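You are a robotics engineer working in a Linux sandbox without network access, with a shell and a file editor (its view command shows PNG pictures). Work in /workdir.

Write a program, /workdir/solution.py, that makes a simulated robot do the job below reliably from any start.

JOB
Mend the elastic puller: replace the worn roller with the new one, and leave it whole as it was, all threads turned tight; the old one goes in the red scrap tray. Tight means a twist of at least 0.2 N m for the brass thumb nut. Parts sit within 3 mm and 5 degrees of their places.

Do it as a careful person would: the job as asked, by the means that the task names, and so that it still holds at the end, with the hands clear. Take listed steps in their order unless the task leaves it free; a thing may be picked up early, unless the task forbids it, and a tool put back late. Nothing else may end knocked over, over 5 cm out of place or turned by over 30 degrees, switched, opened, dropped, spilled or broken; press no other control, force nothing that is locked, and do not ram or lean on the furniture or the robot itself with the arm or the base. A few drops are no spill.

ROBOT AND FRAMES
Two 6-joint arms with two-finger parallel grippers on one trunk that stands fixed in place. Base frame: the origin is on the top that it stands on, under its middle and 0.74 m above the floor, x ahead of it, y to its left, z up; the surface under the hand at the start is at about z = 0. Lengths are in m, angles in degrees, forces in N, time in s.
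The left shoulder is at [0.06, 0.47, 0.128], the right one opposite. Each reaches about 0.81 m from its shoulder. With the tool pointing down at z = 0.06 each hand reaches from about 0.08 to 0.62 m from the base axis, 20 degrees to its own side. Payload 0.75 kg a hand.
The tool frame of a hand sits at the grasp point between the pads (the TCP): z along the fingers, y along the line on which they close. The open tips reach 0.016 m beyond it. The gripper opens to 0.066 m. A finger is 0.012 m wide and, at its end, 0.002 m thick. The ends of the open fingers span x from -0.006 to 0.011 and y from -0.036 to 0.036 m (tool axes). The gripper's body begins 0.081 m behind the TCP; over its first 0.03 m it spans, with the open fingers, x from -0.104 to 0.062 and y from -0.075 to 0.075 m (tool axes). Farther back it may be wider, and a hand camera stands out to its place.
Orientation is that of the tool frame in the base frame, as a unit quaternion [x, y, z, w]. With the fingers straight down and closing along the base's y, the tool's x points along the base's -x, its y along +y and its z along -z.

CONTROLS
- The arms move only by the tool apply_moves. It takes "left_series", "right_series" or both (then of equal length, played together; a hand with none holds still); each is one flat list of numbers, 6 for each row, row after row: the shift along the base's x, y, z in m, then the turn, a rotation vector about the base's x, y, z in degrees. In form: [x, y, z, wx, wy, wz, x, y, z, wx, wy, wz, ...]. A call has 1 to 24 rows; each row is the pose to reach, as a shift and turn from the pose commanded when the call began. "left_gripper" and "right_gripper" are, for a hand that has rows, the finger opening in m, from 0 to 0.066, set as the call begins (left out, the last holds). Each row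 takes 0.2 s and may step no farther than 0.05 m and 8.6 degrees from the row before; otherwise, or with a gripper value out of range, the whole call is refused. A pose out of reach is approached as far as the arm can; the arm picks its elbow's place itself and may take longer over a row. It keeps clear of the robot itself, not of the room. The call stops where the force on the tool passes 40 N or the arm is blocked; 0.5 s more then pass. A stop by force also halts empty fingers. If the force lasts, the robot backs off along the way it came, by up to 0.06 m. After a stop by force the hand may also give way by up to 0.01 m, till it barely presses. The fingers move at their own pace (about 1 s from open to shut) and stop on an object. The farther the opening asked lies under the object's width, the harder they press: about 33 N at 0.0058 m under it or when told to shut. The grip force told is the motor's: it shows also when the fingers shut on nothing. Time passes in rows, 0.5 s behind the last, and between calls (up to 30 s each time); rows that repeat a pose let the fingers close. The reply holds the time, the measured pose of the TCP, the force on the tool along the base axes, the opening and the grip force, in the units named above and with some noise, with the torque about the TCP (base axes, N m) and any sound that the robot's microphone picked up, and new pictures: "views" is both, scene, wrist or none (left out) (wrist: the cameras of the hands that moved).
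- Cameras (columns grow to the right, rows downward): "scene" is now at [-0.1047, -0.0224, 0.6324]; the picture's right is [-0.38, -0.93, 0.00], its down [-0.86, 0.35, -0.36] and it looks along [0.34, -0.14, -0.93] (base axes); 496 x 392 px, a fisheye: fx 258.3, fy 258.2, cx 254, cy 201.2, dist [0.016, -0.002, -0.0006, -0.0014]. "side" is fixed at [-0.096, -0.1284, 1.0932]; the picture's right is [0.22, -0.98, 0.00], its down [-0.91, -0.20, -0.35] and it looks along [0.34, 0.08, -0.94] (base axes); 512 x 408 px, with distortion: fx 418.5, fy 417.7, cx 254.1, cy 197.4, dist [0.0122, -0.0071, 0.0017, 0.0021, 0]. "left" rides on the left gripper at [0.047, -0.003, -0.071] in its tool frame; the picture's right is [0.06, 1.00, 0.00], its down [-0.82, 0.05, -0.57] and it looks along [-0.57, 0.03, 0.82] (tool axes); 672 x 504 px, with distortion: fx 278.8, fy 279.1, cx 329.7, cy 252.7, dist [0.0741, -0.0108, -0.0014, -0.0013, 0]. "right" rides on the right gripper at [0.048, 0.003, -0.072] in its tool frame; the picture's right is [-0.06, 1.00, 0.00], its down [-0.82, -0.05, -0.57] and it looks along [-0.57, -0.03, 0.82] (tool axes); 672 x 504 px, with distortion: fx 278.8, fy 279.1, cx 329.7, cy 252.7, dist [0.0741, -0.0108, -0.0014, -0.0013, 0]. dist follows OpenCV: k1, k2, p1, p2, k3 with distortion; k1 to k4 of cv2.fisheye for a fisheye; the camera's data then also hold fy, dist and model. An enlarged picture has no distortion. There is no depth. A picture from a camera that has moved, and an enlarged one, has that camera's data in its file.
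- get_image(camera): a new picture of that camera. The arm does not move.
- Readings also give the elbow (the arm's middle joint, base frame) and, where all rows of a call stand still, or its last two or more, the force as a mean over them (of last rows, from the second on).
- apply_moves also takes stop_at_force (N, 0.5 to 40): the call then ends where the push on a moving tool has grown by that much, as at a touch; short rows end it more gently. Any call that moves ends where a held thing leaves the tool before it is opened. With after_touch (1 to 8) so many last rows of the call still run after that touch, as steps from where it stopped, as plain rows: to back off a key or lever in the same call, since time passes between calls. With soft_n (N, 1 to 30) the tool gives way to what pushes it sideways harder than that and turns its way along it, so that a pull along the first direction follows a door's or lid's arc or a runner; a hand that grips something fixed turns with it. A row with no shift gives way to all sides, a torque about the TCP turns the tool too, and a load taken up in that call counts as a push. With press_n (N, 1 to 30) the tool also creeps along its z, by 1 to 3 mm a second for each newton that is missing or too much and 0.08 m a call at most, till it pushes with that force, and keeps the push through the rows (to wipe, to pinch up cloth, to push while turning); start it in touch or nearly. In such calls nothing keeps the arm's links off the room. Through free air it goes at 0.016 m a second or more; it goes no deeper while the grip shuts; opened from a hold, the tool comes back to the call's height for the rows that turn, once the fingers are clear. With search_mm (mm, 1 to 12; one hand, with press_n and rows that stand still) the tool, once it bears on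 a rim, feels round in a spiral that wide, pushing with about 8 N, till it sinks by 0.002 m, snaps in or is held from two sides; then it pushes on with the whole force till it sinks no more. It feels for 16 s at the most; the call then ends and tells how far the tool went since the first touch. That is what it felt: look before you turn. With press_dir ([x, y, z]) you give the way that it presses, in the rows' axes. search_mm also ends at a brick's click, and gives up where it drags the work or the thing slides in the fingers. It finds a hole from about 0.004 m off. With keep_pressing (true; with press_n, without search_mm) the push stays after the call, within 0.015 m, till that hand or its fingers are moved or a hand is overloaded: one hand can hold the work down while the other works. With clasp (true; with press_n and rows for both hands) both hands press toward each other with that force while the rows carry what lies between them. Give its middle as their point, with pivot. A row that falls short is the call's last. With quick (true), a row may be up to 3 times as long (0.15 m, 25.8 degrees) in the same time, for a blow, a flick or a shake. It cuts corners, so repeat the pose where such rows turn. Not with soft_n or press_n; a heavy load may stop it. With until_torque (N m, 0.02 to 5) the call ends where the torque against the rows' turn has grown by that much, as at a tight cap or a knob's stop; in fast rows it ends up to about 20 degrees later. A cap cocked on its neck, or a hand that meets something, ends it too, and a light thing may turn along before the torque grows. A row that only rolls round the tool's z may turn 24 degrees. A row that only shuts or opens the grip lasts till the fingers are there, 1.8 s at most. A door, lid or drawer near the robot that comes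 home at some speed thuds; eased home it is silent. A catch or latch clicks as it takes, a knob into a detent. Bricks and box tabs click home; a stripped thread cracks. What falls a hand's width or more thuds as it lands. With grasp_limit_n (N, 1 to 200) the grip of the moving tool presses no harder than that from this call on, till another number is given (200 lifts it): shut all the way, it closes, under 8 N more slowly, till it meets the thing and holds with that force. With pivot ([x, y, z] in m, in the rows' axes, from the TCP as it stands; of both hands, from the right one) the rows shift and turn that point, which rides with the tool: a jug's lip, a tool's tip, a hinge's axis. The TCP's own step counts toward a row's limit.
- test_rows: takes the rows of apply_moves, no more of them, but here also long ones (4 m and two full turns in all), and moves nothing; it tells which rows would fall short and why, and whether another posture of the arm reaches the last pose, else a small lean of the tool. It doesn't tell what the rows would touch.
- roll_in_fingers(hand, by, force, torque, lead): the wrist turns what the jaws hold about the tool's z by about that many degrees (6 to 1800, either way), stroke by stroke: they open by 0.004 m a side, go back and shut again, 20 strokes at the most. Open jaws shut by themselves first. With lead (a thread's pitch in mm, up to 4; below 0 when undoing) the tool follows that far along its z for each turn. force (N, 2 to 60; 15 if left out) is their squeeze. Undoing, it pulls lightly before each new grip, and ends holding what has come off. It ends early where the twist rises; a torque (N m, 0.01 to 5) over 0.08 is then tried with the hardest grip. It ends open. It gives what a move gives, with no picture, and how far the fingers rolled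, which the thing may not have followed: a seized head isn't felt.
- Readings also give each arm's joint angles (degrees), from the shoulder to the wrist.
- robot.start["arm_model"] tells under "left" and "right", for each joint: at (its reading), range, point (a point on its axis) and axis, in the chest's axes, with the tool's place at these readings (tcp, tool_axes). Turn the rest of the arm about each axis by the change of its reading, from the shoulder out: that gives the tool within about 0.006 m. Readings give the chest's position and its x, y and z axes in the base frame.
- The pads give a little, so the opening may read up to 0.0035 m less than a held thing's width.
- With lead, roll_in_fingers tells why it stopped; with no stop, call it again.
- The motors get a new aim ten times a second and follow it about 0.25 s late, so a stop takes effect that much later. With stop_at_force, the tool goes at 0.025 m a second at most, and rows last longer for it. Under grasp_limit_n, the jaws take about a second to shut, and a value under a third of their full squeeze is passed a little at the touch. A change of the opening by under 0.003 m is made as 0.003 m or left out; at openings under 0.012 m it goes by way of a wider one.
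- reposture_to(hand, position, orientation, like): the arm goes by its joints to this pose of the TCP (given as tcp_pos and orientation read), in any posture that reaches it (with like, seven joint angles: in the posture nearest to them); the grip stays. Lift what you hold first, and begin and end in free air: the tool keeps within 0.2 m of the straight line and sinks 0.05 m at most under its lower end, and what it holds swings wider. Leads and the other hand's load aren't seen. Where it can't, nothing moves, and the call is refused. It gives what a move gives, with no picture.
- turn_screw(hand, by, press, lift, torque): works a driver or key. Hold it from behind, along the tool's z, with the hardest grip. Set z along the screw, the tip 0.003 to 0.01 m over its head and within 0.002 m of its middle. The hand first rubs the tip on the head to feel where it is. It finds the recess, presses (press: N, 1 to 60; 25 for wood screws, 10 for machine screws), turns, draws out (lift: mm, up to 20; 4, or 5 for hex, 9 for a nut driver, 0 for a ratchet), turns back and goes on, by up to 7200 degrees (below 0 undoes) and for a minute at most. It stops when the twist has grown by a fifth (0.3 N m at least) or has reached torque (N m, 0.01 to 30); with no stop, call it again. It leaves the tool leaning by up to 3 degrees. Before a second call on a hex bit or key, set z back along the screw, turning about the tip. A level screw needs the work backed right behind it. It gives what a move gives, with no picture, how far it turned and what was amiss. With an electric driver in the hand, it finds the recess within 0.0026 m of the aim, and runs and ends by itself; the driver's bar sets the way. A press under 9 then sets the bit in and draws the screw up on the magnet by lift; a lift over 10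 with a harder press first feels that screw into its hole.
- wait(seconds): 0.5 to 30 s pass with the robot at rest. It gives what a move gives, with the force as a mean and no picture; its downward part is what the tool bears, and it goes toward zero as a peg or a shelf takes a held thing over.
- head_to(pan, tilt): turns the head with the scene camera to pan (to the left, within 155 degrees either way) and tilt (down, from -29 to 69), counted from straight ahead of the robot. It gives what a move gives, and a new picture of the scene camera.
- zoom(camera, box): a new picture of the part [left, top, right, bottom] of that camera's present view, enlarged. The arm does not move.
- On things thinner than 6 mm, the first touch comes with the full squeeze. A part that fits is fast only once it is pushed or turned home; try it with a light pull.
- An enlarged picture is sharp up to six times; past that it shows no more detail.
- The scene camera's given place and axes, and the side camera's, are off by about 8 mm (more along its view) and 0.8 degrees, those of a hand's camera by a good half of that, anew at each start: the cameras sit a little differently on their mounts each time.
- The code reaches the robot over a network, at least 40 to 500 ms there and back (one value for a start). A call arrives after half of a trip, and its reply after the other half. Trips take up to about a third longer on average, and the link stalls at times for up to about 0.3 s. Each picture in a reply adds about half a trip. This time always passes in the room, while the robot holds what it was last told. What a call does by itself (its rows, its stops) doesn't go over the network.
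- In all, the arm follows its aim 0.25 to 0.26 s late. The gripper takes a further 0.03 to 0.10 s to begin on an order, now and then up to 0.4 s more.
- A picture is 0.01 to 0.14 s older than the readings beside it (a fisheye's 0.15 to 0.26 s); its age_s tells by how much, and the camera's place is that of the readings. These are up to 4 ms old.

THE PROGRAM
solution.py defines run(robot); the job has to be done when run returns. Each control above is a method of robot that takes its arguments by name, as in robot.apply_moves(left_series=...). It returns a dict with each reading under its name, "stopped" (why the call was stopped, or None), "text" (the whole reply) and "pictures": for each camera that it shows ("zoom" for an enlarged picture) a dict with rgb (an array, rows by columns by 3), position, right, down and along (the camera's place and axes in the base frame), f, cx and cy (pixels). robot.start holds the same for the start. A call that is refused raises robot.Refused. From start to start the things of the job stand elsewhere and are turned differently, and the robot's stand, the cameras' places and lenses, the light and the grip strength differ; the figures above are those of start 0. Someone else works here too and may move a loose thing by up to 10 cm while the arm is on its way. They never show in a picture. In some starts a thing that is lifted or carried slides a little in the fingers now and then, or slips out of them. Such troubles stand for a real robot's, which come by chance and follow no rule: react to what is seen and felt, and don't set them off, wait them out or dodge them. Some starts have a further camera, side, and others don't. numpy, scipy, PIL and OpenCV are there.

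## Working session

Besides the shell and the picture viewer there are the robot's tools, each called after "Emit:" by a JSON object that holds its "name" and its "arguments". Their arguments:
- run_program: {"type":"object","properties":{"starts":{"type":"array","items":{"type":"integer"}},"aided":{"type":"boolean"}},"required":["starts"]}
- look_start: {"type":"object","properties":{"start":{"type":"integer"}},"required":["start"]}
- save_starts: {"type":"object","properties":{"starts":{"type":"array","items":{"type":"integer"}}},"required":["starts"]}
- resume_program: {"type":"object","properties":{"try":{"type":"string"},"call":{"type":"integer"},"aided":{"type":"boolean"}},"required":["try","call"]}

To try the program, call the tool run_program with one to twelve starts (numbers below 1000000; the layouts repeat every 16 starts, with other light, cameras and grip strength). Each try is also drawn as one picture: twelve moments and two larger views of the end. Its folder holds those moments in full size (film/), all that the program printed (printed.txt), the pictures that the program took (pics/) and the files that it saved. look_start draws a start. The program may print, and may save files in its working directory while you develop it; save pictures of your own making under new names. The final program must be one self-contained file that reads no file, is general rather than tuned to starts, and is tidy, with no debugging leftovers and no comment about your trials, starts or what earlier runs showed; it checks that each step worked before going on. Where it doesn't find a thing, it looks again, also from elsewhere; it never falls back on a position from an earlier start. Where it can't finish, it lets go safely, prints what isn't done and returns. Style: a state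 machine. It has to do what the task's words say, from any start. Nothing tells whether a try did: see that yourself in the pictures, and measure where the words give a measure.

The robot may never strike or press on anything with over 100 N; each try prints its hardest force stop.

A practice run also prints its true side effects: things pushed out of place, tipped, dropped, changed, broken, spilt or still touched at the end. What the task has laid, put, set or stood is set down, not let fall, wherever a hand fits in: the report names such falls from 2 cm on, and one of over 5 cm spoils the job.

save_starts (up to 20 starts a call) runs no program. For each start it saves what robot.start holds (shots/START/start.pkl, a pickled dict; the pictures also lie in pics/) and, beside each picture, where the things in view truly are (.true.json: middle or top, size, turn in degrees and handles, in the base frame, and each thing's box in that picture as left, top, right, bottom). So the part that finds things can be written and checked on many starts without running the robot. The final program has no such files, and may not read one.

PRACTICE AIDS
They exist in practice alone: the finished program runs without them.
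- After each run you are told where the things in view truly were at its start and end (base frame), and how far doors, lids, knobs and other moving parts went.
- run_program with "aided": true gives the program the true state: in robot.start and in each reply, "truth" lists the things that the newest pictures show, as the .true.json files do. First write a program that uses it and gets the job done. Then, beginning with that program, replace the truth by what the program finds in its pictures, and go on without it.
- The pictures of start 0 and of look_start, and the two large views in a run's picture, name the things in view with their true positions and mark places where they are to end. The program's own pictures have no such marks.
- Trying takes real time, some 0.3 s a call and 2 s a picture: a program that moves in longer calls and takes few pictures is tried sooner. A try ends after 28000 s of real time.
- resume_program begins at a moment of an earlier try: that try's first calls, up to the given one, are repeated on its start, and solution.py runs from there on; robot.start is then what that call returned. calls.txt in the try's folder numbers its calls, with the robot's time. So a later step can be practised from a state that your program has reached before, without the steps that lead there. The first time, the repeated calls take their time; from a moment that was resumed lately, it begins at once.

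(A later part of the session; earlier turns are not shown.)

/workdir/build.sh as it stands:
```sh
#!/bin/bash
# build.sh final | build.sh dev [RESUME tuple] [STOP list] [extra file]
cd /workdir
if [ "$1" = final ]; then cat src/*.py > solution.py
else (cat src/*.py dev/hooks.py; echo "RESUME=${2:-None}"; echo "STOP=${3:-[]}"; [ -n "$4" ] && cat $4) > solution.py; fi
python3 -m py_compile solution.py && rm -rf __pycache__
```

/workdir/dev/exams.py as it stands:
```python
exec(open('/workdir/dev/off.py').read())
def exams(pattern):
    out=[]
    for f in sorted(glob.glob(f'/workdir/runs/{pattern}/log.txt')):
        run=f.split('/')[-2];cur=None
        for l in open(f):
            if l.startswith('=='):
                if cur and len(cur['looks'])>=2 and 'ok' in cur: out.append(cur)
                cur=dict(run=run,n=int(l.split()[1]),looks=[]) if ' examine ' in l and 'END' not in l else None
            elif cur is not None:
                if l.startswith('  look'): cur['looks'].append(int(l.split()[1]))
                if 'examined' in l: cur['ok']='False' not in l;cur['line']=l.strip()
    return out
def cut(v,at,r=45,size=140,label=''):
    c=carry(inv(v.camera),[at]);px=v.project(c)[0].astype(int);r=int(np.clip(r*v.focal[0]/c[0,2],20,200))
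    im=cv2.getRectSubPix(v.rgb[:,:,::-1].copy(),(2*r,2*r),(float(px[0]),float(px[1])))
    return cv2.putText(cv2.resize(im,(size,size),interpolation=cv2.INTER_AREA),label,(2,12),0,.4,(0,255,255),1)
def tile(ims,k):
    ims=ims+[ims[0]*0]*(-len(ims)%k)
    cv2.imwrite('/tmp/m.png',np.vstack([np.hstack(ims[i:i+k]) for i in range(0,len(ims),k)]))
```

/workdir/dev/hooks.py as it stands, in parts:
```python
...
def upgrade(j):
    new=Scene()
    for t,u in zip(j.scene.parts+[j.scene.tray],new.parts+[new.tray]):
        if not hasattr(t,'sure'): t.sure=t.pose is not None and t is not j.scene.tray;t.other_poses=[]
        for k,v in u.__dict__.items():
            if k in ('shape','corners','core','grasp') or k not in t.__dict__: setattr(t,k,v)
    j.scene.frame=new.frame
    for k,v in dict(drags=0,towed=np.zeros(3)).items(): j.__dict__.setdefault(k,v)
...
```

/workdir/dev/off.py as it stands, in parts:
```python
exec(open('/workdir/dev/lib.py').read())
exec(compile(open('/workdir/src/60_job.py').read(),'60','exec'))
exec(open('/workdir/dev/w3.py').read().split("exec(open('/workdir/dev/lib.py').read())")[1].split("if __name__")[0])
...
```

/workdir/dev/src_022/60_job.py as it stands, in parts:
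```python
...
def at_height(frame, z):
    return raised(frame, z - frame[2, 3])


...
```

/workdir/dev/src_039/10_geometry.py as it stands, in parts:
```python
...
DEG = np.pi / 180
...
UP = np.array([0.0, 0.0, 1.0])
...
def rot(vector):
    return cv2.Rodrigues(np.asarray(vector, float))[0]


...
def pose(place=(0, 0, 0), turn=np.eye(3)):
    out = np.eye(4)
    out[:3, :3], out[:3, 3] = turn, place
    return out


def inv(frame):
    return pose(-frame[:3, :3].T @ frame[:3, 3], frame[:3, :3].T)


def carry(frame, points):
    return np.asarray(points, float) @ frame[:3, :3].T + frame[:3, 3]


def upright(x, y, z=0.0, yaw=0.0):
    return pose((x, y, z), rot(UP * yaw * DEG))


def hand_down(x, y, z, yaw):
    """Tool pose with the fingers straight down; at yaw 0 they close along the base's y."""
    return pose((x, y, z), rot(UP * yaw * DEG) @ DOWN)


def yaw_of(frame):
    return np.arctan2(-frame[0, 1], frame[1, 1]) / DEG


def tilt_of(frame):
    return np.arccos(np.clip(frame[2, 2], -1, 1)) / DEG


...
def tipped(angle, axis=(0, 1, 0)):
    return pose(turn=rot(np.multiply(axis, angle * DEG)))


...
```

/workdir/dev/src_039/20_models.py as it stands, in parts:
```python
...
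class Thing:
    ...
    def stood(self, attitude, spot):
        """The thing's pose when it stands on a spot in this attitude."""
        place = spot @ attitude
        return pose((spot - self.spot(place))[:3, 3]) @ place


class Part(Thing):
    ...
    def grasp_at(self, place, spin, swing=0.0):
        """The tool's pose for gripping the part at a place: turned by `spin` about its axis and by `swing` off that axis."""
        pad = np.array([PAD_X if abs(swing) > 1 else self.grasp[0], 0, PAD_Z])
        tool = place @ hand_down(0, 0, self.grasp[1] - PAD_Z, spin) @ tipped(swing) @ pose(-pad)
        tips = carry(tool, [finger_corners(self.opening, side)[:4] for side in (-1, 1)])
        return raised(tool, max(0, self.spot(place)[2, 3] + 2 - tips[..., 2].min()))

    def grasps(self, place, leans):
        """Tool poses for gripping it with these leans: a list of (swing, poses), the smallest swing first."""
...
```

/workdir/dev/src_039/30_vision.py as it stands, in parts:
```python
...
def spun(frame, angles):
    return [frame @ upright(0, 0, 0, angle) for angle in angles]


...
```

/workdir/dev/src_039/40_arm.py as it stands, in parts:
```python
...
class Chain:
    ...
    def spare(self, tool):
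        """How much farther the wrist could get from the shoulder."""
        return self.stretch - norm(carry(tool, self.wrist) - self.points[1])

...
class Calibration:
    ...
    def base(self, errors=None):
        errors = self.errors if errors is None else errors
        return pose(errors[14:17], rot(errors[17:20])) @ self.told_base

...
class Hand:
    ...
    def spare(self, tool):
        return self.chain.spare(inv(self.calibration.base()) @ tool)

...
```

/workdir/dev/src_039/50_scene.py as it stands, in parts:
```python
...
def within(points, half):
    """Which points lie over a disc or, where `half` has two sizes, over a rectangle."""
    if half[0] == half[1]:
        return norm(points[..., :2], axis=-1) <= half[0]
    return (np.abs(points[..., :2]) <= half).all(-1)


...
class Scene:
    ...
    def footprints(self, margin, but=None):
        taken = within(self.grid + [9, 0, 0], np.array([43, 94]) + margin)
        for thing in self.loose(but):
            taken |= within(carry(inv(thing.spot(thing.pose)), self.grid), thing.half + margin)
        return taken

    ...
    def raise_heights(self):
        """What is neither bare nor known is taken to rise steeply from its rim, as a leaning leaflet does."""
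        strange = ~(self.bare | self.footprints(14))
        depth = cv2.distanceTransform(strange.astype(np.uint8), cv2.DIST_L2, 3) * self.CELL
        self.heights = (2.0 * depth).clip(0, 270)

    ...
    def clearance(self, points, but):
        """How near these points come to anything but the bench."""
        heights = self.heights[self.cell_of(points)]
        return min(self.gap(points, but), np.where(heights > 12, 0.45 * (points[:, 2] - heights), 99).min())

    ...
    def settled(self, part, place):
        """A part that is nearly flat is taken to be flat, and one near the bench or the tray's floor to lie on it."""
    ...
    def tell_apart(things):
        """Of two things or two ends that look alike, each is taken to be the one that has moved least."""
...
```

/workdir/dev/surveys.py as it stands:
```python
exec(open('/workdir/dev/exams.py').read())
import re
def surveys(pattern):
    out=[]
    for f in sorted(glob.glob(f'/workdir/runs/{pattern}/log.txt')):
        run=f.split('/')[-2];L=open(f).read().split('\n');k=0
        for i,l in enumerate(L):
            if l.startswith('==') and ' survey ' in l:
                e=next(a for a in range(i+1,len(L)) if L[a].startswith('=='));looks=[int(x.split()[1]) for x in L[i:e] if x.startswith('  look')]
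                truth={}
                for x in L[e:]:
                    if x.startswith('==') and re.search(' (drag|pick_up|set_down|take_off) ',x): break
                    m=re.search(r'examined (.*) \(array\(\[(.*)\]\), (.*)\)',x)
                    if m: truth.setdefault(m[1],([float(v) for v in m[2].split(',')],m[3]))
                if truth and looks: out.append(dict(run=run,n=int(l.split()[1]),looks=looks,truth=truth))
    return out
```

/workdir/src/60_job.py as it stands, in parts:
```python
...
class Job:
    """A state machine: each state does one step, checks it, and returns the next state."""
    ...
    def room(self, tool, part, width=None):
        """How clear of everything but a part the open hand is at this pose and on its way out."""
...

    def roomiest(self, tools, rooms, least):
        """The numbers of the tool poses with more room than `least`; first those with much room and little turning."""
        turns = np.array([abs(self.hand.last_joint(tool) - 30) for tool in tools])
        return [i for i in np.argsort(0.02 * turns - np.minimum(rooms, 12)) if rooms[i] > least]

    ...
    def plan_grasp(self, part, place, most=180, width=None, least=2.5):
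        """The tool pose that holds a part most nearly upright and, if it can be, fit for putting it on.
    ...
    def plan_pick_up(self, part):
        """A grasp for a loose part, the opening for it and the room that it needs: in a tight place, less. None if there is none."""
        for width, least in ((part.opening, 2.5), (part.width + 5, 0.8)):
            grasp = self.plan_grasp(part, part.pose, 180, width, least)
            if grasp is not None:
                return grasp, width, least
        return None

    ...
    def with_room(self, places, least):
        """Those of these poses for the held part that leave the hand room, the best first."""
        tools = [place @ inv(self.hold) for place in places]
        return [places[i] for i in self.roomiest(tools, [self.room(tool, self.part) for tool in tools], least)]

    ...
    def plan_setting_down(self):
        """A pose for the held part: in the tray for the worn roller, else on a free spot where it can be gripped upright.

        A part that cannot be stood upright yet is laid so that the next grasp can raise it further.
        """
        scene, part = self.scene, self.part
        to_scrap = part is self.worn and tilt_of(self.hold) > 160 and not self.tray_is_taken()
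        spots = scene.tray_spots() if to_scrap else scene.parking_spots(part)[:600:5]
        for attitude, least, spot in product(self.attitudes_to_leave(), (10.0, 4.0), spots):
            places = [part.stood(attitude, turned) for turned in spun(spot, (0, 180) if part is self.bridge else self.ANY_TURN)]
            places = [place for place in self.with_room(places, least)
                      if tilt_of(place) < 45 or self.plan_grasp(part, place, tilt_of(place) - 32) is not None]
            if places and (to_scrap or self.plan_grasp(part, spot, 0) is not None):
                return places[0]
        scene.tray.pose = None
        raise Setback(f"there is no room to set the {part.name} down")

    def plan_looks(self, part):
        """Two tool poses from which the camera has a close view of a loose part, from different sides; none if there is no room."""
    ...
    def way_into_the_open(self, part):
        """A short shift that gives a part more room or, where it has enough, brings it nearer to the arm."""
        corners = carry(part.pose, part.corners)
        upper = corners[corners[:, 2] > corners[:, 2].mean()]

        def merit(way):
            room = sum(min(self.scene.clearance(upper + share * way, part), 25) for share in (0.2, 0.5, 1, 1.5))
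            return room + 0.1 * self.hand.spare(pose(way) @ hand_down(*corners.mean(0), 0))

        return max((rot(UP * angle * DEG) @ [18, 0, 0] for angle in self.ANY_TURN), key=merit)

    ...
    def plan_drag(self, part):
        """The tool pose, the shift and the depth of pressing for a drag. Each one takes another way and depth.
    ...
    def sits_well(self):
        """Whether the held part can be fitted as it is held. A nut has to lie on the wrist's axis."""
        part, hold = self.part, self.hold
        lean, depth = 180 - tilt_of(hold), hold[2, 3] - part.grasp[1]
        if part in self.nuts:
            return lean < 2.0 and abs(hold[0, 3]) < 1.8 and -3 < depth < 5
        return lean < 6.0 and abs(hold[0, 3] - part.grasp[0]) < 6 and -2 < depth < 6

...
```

Emit:
{"name": "run_program", "arguments": {"starts": [123], "aided": false}}

```text
start 123: the program ran to its end; ended at 1497 s after 790 calls; force stops 0; side effects: none; picture: runs/040_start123/film.png
truly, at the start (base frame, m): new roller middle [0.183, -0.017, 0.013], turned -24.0 degrees; side flange middle [0.245, -0.16, 0.098], turned -90.0 degrees; bearing bridge middle [0.245, -0.16, 0.111], turned -90.0 degrees; brass thumb nut middle [0.245, -0.106, 0.125], turned -90.0 degrees; brass thumb nut middle [0.245, -0.214, 0.125], turned -90.0 degrees; hand wheel middle [0.245, -0.16, 0.128], turned -90.0 degrees; red scrap tray top [0.079, -0.199, 0.004], turned -93.0 degrees; elastic puller leaflet middle [0.434, -0.33, 0.133], turned -92.0 degrees; cartridge heater middle [0.258, 0.375, 0.03], turned -90.0 degrees; cartridge heater middle [0.222, 0.375, 0.03], turned -90.0 degrees; cup die leaflet middle [0.504, 0.235, 0.133], turned -90.0 degrees; cartridge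 heater middle [0.186, 0.375, 0.03], turned -90.0 degrees; blue-tipped underwire middle [0.419, 0.86, 0.066], turned -90.0 degrees; blue-tipped underwire middle [0.463, 0.86, 0.066], turned -90.0 degrees; wire tray middle [0.45, 0.86, 0.075], turned -90.0 degrees
truly, at the end (base frame, m): new roller middle [0.245, -0.16, 0.079], turned 1.0 degrees; side flange middle [0.245, -0.16, 0.098], turned 20.0 degrees; bearing bridge middle [0.246, -0.16, 0.111], turned -90.0 degrees; brass thumb nut middle [0.245, -0.106, 0.125], turned 138.0 degrees; brass thumb nut middle [0.245, -0.214, 0.125], turned 132.0 degrees; hand wheel middle [0.245, -0.16, 0.128], turned -146.0 degrees; worn roller middle [0.079, -0.197, 0.017], turned -62.0 degrees; red scrap tray top [0.079, -0.199, 0.004], turned -93.0 degrees; elastic puller leaflet middle [0.434, -0.33, 0.133], turned -92.0 degrees; cartridge heater middle [0.258, 0.375, 0.03], turned -90.0 degrees; cartridge heater middle [0.222, 0.375, 0.03], turned -90.0 degrees; cup die leaflet middle [0.504, 0.235, 0.133], turned -90.0 degrees; cartridge heater middle [0.186, 0.375, 0.03], turned -90.0 degrees; scrap tray middle [0.079, -0.199, 0.015], turned -93.0 degrees; blue-tipped underwire middle [0.419, 0.86, 0.066], turned -90.0 degrees; blue-tipped underwire middle [0.463, 0.86, 0.066], turned -90.0 degrees
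```

```bash
cd /workdir; grep "^==\|\*\|: the\|: there\|: a \|found" runs/040_start123/log.txt | grep -v choose | cut -c1-110 | sed -n '12,45p'; cat dev/anom.py | head -30
```

```text
== 257 set_down left thumb nut t=509 real 490
  * SLID
== 269 take_off bridge t=536 real 522
== 283 set_down bridge t=563 real 547
== 293 take_off flange t=582 real 571
== 309 set_down flange t=610 real 597
== 312 recover flange t=617 real 604
== 321 set_down flange t=632 real 618
  * SLID
== 332 take_off worn roller t=653 real 642
== 351 set_down worn roller t=690 real 676
== 363 pick_up new roller t=710 real 697
== 373 put_on new roller t=729 real 713
== 391 pick_up flange t=762 real 745
== 402 put_on flange t=782 real 762
  * SLID
== 424 pick_up bridge t=820 real 801
== 435 put_on bridge t=840 real 819
== 451 pick_up right thumb nut t=867 real 851
== 463 put_on right thumb nut t=888 real 870
== 471 screw_on right thumb nut t=906 real 892
== 477 tighten right thumb nut t=916 real 904
== 567 pick_up left thumb nut t=1052 real 1039
== 582 put_on left thumb nut t=1080 real 1062
== 594 screw_on left thumb nut t=1106 real 1094
== 600 tighten left thumb nut t=1116 real 1105
== 704 pick_up hand wheel t=1274 real 1250
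pick_up: the hand wheel is not where it was
== 709 recover hand wheel t=1286 real 1258
== 718 survey hand wheel t=1307 real 1274
  found [('scrap tray', array([-167.,  -38.,    0.]), 87, 'tilt 0', False, 0), ('hand wheel', array([-130., -1
== 735 examine hand wheel t=1345 real 1346
== 745 pick_up hand wheel t=1402 real 1387
== 756 put_on hand wheel t=1429 real 1409
import sys,re,glob,numpy as np
# prints only unusual lines of the logs
for run in sys.argv[1:]:
  for f in sorted(glob.glob(f'/workdir/runs/{run}*/log.txt')):
    print('####',f.split('/')[-2]);state=''
    for l in open(f):
        l=l.rstrip();v=[float(x) for x in re.findall(r'-?\d+\.?\d*',l)]
        show=False
        if l.startswith('== END'): print('  ',l,state[state.find('t='):])
        elif l.startswith('=='): state=l
        elif l.startswith('  held'): show=v[0]<0.6 or max(map(abs,v[4:7]))>1.3 or max(map(abs,v[7:10]))>1.5
        elif l.startswith('  locate'): show=v[0]<0.62 or max(map(abs,v[5:8]))>3.5
        elif l.startswith('  slide False'): show=True
        elif l.startswith('  go False'): show=max(map(abs,v[1:3]))>0.9 or abs(v[3])>2
        elif l.startswith('  !call'): show='pop' not in l and 'snap' not in l
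        elif l.startswith('  turn_home'): show=0<v[0]<0.33
        elif l.startswith('  shake'): show=v[0]>2
        elif not l.startswith('  '): show=True
        elif l.startswith('  *'): show=True
        if show: print('  ',state[3:state.find('t=')],'|',l[:170])
```

```bash
cd /workdir && cat > dev/loops.py <<'E'
exec(open('/workdir/dev/surveys.py').read())
import sys,copy as _c
def checkpoints():
    seen={}
    for f in sorted(glob.glob('/workdir/runs/0[2-4]*/log.txt'),reverse=True):
        run=f.split('/')[-2];lay=int(run.split('start')[1])%16
        for l in open(f):
            if l.startswith('==') and 'pick_up new roller' in l and lay not in seen:
                n=int(l.split()[1])
                try: j=job(run,n)
                except Exception: continue
                if not j.worn.fitted and all(p.pose is not None for p in j.scene.parts) and j.setbacks==0: seen[lay]=(run,n)
    return seen
def follow(j,part):
    trace=[]
    for _ in range(6):
        j.part,j.hold=part,None
        if not j.plan_looks(part): trace.append('NOLOOK')
        plan=j.plan_pick_up(part)
        if plan is None:
            try: t,s,d=j.plan_drag(part)
            except Setback: return trace+['NODRAG']
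            part.pose=pose(0.8*s)@part.pose;j.drags=0;trace.append('drag');continue
        j.hold=inv(plan[0])@part.pose;j.hold[1,3]=0;part.pose=None
        trace.append('grip%d'%round(180-tilt_of(j.hold)))
        if part is j.worn: 
            if tilt_of(j.hold)>160: return trace+['ok']
        elif j.sits_well():
            if part in j.nuts or j.with_room(spun(part.home,j.keyed.get(part,j.ANY_TURN)),1.0): return trace+['ok']
            if part is j.bridge and j.with_room(spun(part.home,[180]),1.0): return trace+['ok180']
        tray=j.scene.tray.pose
        try: part.pose=j.scene.settled(part,j.plan_setting_down())
        except Setback: j.scene.tray.pose=tray;return trace+['NOSPOT']
        trace.append('down(%d,%d)'%tuple(part.pose[:2,3]))
    return trace+['LOOP']
def trial(run,n,k,rng,lying=False):
    j=job(run,n);upgrade(j);s=j.scene;s.built={}
    s.bare|=within(carry(inv(j.new.pose),s.grid),j.new.half+25)
    for p in j.order[:k]: p.fitted=p.fast=True;p.pose=None
    part=j.order[k];old=part.pose;part.pose=None
    for _ in range(200):
        a=rng.uniform(0,2*np.pi);r=rng.uniform(40,100)
        spot=upright(old[0,3]+r*np.cos(a),old[1,3]+r*np.sin(a),0,rng.uniform(-180,180) if part is not j.bridge else yaw_of(old)+rng.uniform(-30,30))
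        foot=within(carry(inv(spot),s.grid),part.half+GAP)
        if (s.bare&~s.footprints(0))[foot].all(): break
    else: return None
    att=np.eye(4)
    if lying: att=tipped(180) if part is j.flange or part is j.bridge else tipped(90) if part is j.new else tipped(rng.choice([62,180,90]) if part in j.nuts else rng.choice([90,180]))
    part.pose=s.settled(part,part.stood(att,spot));part.left_at=old;s.tell_apart([part]);s.raise_heights()
    b=carry(inv(j.hand.calibration.base()),spot[:3,3])
    return part.name,b[:2].round().tolist(),round(tilt_of(part.pose)),follow(j,part)
GAP=6
if __name__=='__main__':
    half,reps,lying=int(sys.argv[1]),int(sys.argv[2]),len(sys.argv)>3;cs=checkpoints();total=0
    for lay,(run,n) in sorted(cs.items()):
        if lay%2!=half: continue
        for k in range(6):
            for r in range(reps):
                out=trial(run,n,k,np.random.default_rng([lay,k,r]),lying)
                if out: total+=1
                if out and (lying or out[3]!=['grip0','ok']): print(lay,k,r,*out,flush=True)
    print('total',total,sorted(cs))
E
export OMP_NUM_THREADS=1 OPENBLAS_NUM_THREADS=1; (timeout 560 python3 dev/loops.py 0 5 > /tmp/l0.txt 2>&1 &  timeout 560 python3 dev/loops.py 1 5 > /tmp/l1.txt 2>&1; wait); cat /tmp/l0.txt /tmp/l1.txt | cut -c1-170 | grep -v "'ok'\]" ; cat /tmp/l0.txt /tmp/l1.txt | grep -c "'ok'\]"
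```

```text
Traceback (most recent call last):
  File "/workdir/dev/loops.py", line 59, in <module>
    out=trial(run,n,k,np.random.default_rng([lay,k,r]),lying)
  File "/workdir/dev/loops.py", line 39, in trial
    for p in j.order[:k]: p.fitted=p.fast=True;p.pose=None
             ^^^^^^^
AttributeError: 'Job' object has no attribute 'order'
Traceback (most recent call last):
  File "/workdir/dev/loops.py", line 59, in <module>
    out=trial(run,n,k,np.random.default_rng([lay,k,r]),lying)
  File "/workdir/dev/loops.py", line 51, in trial
    return part.name,b[:2].round().tolist(),round(tilt_of(part.pose)),follow(j,part)
                                                                      ~~~~~~^^^^^^^^
  File "/workdir/dev/loops.py", line 19, in follow
    plan=j.plan_pick_up(part)
  File "60", line 174, in plan_pick_up
  File "60", line 163, in plan_grasp
AttributeError: 'Job' object has no attribute 'keyed'
0
```

```bash
cd /workdir && python3 - <<'E'
p='dev/loops.py';s=open(p).read()
s=s.replace("j=job(run,n);upgrade(j);s=j.scene;s.built={}","j=job(run,n);upgrade(j);s=j.scene;s.built={}\n    j.order=[j.new,j.flange,j.bridge,*j.nuts,j.wheel];j.keyed={j.new:(0,90,180,270),j.bridge:(0,)}")
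s=s.replace("runs/0[2-4]*/log.txt","runs/0[2-4][2-9]*/log.txt")
open(p,'w').write(s)
E
export OMP_NUM_THREADS=1 OPENBLAS_NUM_THREADS=1; (timeout 560 python3 dev/loops.py 0 5 > /tmp/l0.txt 2>&1 &  timeout 560 python3 dev/loops.py 1 5 > /tmp/l1.txt 2>&1; wait); cat /tmp/l0.txt /tmp/l1.txt | cut -c1-170 | grep -v "'ok'\]" ; cat /tmp/l0.txt /tmp/l1.txt | grep -c "'ok'\]"
```

```text
total 180 [1, 3, 4, 6, 7, 8, 9, 10, 11, 12, 13, 14, 15]
total 210 [1, 3, 4, 6, 7, 8, 9, 10, 11, 12, 13, 14, 15]
40
```

```bash
cd /workdir && cat /tmp/l0.txt /tmp/l1.txt | grep "'ok'\]" | cut -c1-150 | awk '{print}' | sed -n '1,40p' | awk 'NR%3==0'; cat > /tmp/old.py <<'E'
__name__='x'
exec(open('/workdir/dev/loops.py').read())
new=Job.plan_setting_down
ns=dict(globals());exec(open('/workdir/dev/src_039/60_job.py').read(),ns)
for name,f in (('old',ns['Job'].plan_setting_down),('new',new)):
    Job.plan_setting_down=f
    j=job('040_start123',391);upgrade(j);j.scene.built={}
    part=j.flange;part.pose=at_height(j.hand.calibration.base()@upright(65,-345),0);j.scene.raise_heights()
    print(name,follow(j,part))
E
python3 /tmp/old.py; sed -i 's/ and j.setbacks==0: seen/: seen/; s#runs/0\[2-4\]\[2-9\]\*/log.txt#runs/0[2-4][0-9]*/log.txt#' dev/loops.py; export OMP_NUM_THREADS=1 OPENBLAS_NUM_THREADS=1; (timeout 500 python3 dev/loops.py 0 3 l > /tmp/l0.txt 2>&1 &  timeout 500 python3 dev/loops.py 1 3 l > /tmp/l1.txt 2>&1; wait); cat /tmp/l0.txt /tmp/l1.txt | cut -c1-190 | grep -v "'ok'\]" | head -40; cat /tmp/l0.txt /tmp/l1.txt | grep -c "'ok'\]"
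```

```text
6 1 1 flange [78.0, 8.0] 0 ['grip30', 'down(-120,54)', 'grip0', 'ok']
6 2 4 bridge [63.0, -101.0] 0 ['drag', 'grip0', 'ok']
8 3 3 right thumb nut [281.0, -60.0] 0 ['grip15', 'down(-120,42)', 'grip0', 'ok']
8 5 0 hand wheel [274.0, -63.0] 0 ['grip15', 'down(-96,-6)', 'grip0', 'ok']
14 1 0 flange [85.0, -30.0] 0 ['grip30', 'down(-216,6)', 'grip0', 'ok']
1 0 4 new roller [408.0, 38.0] 0 ['grip30', 'down(-216,-42)', 'grip0', 'ok']
7 1 1 flange [178.0, -376.0] 0 ['grip15', 'down(-192,42)', 'grip0', 'ok']
7 5 4 hand wheel [219.0, -31.0] 0 ['grip15', 'down(-96,18)', 'grip0', 'ok']
11 1 4 flange [47.0, -323.0] 0 ['grip15', 'down(-132,-150)', 'grip0', 'ok']
13 1 0 flange [108.0, 11.0] 0 ['grip15', 'down(-204,30)', 'grip0', 'ok']
13 4 0 left thumb nut [56.0, -73.0] 0 ['grip15', 'down(-96,54)', 'grip0', 'ok']
15 1 2 flange [-11.0, -96.0] 0 ['grip15', 'down(-228,-6)', 'grip0', 'ok']
15 4 2 left thumb nut [82.0, -45.0] 0 ['grip15', 'down(-24,-138)', 'grip0', 'ok']
old ['grip30', 'down(-276,18)', 'grip0', 'ok']
new ['grip30', 'down(-276,18)', 'grip0', 'ok']
7 0 0 new roller [77.0, -87.0] 90 ['drag', 'drag', 'drag', 'drag', 'drag', 'drag', 'LOOP']
11 0 2 new roller [118.0, 31.0] 90 ['drag', 'drag', 'drag', 'drag', 'drag', 'drag', 'LOOP']
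203
```

```bash
cd /workdir && cat > /tmp/old.py <<'E'
__name__='x'
exec(open('/workdir/dev/loops.py').read())
new=Job.plan_setting_down
ns=dict(globals());exec(open('/workdir/dev/src_039/60_job.py').read(),ns)
for name,f in (('old',ns['Job'].plan_setting_down),('new',new)):
    Job.plan_setting_down=f
    j=job('040_start123',391);upgrade(j);j.scene.built={}
    part=j.part=j.flange;j.hold=inv(part.grasp_at(np.eye(4),0,15));part.pose=None
    part.pose=j.scene.settled(part,j.plan_setting_down())
    print(name,carry(inv(j.hand.calibration.base()),part.pose[:3,3]).round(),follow(j,part))
cs=checkpoints();print(sorted(cs))
_pd=Job.plan_drag
def pd(j,part):
    t,s,d=_pd(j,part);b=inv(j.hand.calibration.base())
    print('   at',carry(b,part.spot(part.pose)[:3,3]).round(),'axis',(b[:3,:3]@part.pose[:3,2]).round(1),'shift',(b[:3,:3]@s).round(),[ (sw,[round(j.room(x,part),1) for x in ts]) for sw,ts in part.grasps(part.pose,j.LEANS)])
    return t,s,d
Job.plan_drag=pd
for lay,k,r in ((7,0,0),(11,0,2)): print(trial(*cs[lay],k,np.random.default_rng([lay,k,r]),True))
E
python3 /tmp/old.py 2>&1 | sed 's/np.float64//g' | cut -c1-260
```

```text
old [ 74. -83.  -0.] ['grip0', 'ok']
new [ 74. -83.  -0.] ['grip0', 'ok']
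[0, 1, 2, 3, 4, 5, 6, 7, 8, 9, 10, 11, 12, 13, 14, 15]
   at [ 77. -87.  -2.] axis [-0.2  1.  -0. ] shift [ 5. 17. -0.] [(45, [-99.0]), (55, [-99.0]), (60, [-99.0, -99.0]), (75, [-99.0, (-31.5)]), (90, [-99.0, (-21.0)]), (105, [-99.0, (-18.7)]), (120, [-99.0, -99.0]), (125, [-99.0]), (135, [-99.0])]
   at [ 81. -73.  -2.] axis [-0.2  1.  -0. ] shift [-13. -13.  -0.] [(45, [-99.0]), (55, [-99.0]), (60, [-99.0, -99.0]), (75, [-99.0, (-44.8)]), (90, [-99.0, (-15.2)]), (105, [-99.0, (-15.2)]), (120, [-99.0, -99.0]), (125, [-99.0]), (135, [-99.0])]
   at [ 71. -83.  -2.] axis [-0.2  1.  -0. ] shift [-13. -13.  -0.] [(45, [-99.0]), (55, [-99.0]), (60, [-99.0, -99.0]), (75, [-99.0, (-36.5)]), (90, [-99.0, (-26.9)]), (105, [-99.0, (-25.6)]), (120, [-99.0, -99.0]), (125, [-99.0]), (135, [-99.0])]
   at [ 61. -93.  -2.] axis [-0.2  1.  -0. ] shift [ -5. -17.   0.] [(45, [-99.0]), (55, [-99.0]), (60, [-99.0, -99.0]), (75, [-99.0, (-45.6)]), (90, [-99.0, (-38.6)]), (105, [-99.0, (-31.1)]), (120, [-99.0, -99.0]), (125, [-99.0]), (135, [-99.0])]
   at [  57. -107.   -2.] axis [-0.2  1.  -0. ] shift [ -5. -17.   0.] [(45, [-99.0]), (55, [-99.0]), (60, [-99.0, -99.0]), (75, [-99.0, (-51.4)]), (90, [-99.0, (-44.1)]), (105, [-99.0, (-22.8)]), (120, [-99.0, -99.0]), (125, [-99.0]), (135, [-99.0])]
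   at [  54. -121.   -2.] axis [-0.2  1.  -0. ] shift [  0. -18.   0.] [(45, [-99.0]), (55, [-99.0]), (60, [-99.0, (-51.6)]), (75, [-99.0, (-50.4)]), (90, [-99.0, (-38.1)]), (105, [-99.0, (-11.3)]), (120, [-99.0, -99.0]), (125, [-99.0]), (135, [-99.0])]
('new roller', [77.0, -87.0], 90, ['drag', 'drag', 'drag', 'drag', 'drag', 'drag', 'LOOP'])
   at [118.  31.   0.] axis [0. 1. 0.] shift [ -0. -18.  -0.] [(45, [-99.0]), (55, [-99.0]), (60, [-99.0, -99.0]), (75, [-99.0, -99.0]), (90, [-99.0, (-10.2)]), (105, [-99.0, (-10.8)]), (120, [-99.0, (-10.8)]), (125, [-99.0]), (135, [-99.0])]
   at [118.  16.   0.] axis [0. 1. 0.] shift [ -0. -18.  -0.] [(45, [-99.0]), (55, [-99.0]), (60, [-99.0, -99.0]), (75, [-99.0, -99.0]), (90, [-99.0, (-10.7)]), (105, [-99.0, (-10.6)]), (120, [-99.0, (-10.5)]), (125, [-99.0]), (135, [-99.0])]
   at [118.   2.   0.] axis [0. 1. 0.] shift [ -0. -18.  -0.] [(45, [-99.0]), (55, [-99.0]), (60, [-99.0, -99.0]), (75, [-99.0, -99.0]), (90, [-99.0, (-9.9)]), (105, [-99.0, (-10.5)]), (120, [-99.0, -99.0]), (125, [-99.0]), (135, [-99.0])]
   at [118. -13.   0.] axis [0. 1. 0.] shift [ -0. -18.  -0.] [(45, [-99.0]), (55, [-99.0]), (60, [-99.0, -99.0]), (75, [-99.0, (-10.3)]), (90, [-99.0, (-10.3)]), (105, [-99.0, (-10.3)]), (120, [-99.0, -99.0]), (125, [-99.0]), (135, [-99.0])]
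   at [118. -27.  -0.] axis [0. 1. 0.] shift [-13. -13.  -0.] [(45, [-99.0]), (55, [-99.0]), (60, [-99.0, -99.0]), (75, [-99.0, (-10.2)]), (90, [-99.0, (-9.7)]), (105, [-99.0, (-8.8)]), (120, [-99.0, -99.0]), (125, [-99.0]), (135, [-99.0])]
   at [108. -37.  -0.] axis [0. 1. 0.] shift [-13. -13.  -0.] [(45, [-99.0]), (55, [-99.0]), (60, [-99.0, -99.0]), (75, [-99.0, (-20.2)]), (90, [-99.0, (-19.8)]), (105, [-99.0, (-13.9)]), (120, [-99.0, -99.0]), (125, [-99.0]), (135, [-99.0])]
('new roller', [118.0, 31.0], 90, ['drag', 'drag', 'drag', 'drag', 'drag', 'drag', 'LOOP'])
```

```bash
cd /workdir && python3 - <<'E'
p='src/60_job.py';s=open(p).read()
s=s.replace("""            if places and (to_scrap or self.plan_grasp(part, spot, 0) is not None):
""","""            if places and (to_scrap or self.room_to_grip(part, spot) > least - 1):
""")
s=s.replace("""    def roomiest(self, tools, rooms, least):
""","""    def room_to_grip(self, part, place):
        \"\"\"The most room that the hand has, with its fingers straight down, round a part at this place.\"\"\"
        return max(self.room(tool, part) for _, tools in part.grasps(place, (0,)) for tool in tools)

    def roomiest(self, tools, rooms, least):
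""")
old=s[s.index('        """A short shift that gives a part more room'):s.index("        return max((rot(UP * angle * DEG) @ [18, 0, 0]")]
new='''        """A short shift that gives a part and the hand round it more room, or else brings it nearer to the arm."""
        corners = carry(part.pose, part.corners)
        upper = corners[corners[:, 2] > corners[:, 2].mean()]

        def merit(way):
            free = sum(min(self.scene.clearance(upper + share * way, part), 25) for share in (0.2, 0.5, 1, 1.5))
            room = np.clip(self.room_to_grip(part, pose(1.5 * way) @ part.pose), -60, 10)
            return free + room + 0.1 * self.hand.spare(pose(way) @ hand_down(*corners.mean(0), 0))

'''
s=s.replace(old,new)
open(p,'w').write(s)
E
cat >> /tmp/old.py <<'E'
Job.plan_drag=_pd
print('tray cases: old way / new way')
for run in ('035_start203','037_start204','038_start209'):
    for l in open(f'/workdir/runs/{run}/log.txt'):
        if l.startswith('==') and ' drag ' in l:
            j=job(run,int(l.split()[1]));upgrade(j);j.scene.built={}
            if j.state not in('drag',): continue
            t=time.time();w=j.way_into_the_open(j.part);t=time.time()-t
            print(run,l.split()[1],j.part.name,ns['Job'].way_into_the_open(j,j.part).round()[:2],w.round()[:2],'%.1fs'%t)
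E
python3 /tmp/old.py 2>&1 | sed 's/np.float64//g' | cut -c1-130
```

```text
old [ 74. -83.  -0.] ['grip0', 'ok']
new [ -34. -143.   -1.] ['grip0', 'ok']
[0, 1, 2, 3, 4, 5, 6, 7, 8, 9, 10, 11, 12, 13, 14, 15]
   at [ 77. -87.  -2.] axis [-0.2  1.  -0. ] shift [17.  5.  0.] [(45, [-99.0]), (55, [-99.0]), (60, [-99.0, -99.0]), (75, [-99.0,
   at [ 91. -83.  -2.] axis [-0.2  1.  -0. ] shift [17.  5.  0.] [(45, [-99.0]), (55, [-99.0]), (60, [-99.0, -99.0]), (75, [-99.0,
('new roller', [77.0, -87.0], 90, ['drag', 'drag', 'grip105', 'down(-135,114)', 'grip55', 'down(-167,87)', 'grip0', 'ok'])
   at [118.  31.   0.] axis [0. 1. 0.] shift [16. -9.  0.] [(45, [-99.0]), (55, [-99.0]), (60, [-99.0, -99.0]), (75, [-99.0, -99.0
('new roller', [118.0, 31.0], 90, ['drag', 'grip90', 'down(-174,77)', 'grip55', 'down(-12,-255)', 'grip0', 'ok'])
tray cases: old way / new way
035_start203 320 left thumb nut [ 9. 16.] [ 9. 16.] 0.6s
035_start203 346 left thumb nut [ 9. 16.] [ 9. 16.] 0.6s
035_start203 371 left thumb nut [ 9. 16.] [13. 13.] 0.6s
035_start203 393 left thumb nut [13. 13.] [13. 13.] 0.6s
035_start203 414 left thumb nut [18.  0.] [17.  5.] 0.6s
035_start203 437 left thumb nut [ 9. 16.] [13. 13.] 0.6s
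037_start204 455 flange [18.  0.] [18.  0.] 5.9s
038_start209 752 left thumb nut [17.  5.] [17.  5.] 0.6s
038_start209 772 left thumb nut [17.  5.] [17.  5.] 0.6s
038_start209 796 left thumb nut [18.  0.] [18.  0.] 0.6s
038_start209 924 left thumb nut [16. -9.] [16. -9.] 0.6s
038_start209 952 left thumb nut [  9. -16.] [  9. -16.] 0.6s
```

```bash
cd /workdir && sed -i 's/for _ in range(6):/for _ in range(9):/; s/default_rng(\[lay,k,r\])/default_rng([lay,k,r,7])/' dev/loops.py; export OMP_NUM_THREADS=1 OPENBLAS_NUM_THREADS=1; (timeout 280 python3 dev/loops.py 0 6 > /tmp/l0.txt 2>&1 &  timeout 280 python3 dev/loops.py 1 6 > /tmp/l1.txt 2>&1; wait); (timeout 280 python3 dev/loops.py 0 2 l > /tmp/l2.txt 2>&1 &  timeout 280 python3 dev/loops.py 1 2 l > /tmp/l3.txt 2>&1; wait); cat /tmp/l[0-3].txt | cut -c1-190 | grep -v "'ok'\]" | head -30; cat /tmp/l[0-3].txt | grep -c "'ok'\]"; tail -qn1 /tmp/l[0-3].txt | cut -c1-60; ./build.sh dev None "[]"; cp -r src dev/src_041
```

```text
128
6 4 5 left thumb nut [270.0, -235.0] 0 ['grip15', 'down(-108
7 1 4 flange [121.0, -342.0] 0 ['grip15', 'down(-192,42)', '
8 3 1 right thumb nut [399.0, -264.0] 180 ['grip135', 'down(
7 5 0 hand wheel [168.0, -42.0] 90 ['grip75', 'down(-99,44)'
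```

```bash
cd /workdir && export OMP_NUM_THREADS=1 OPENBLAS_NUM_THREADS=1; nohup nice -n 15 sh -c 'python3 dev/loops.py 0 6 > /tmp/l0.txt; python3 dev/loops.py 1 6 > /tmp/l1.txt; python3 dev/loops.py 0 2 l > /tmp/l2.txt; python3 dev/loops.py 1 2 l > /tmp/l3.txt' > /tmp/l.err 2>&1 &
sleep 1
```

```text
(no output)
```

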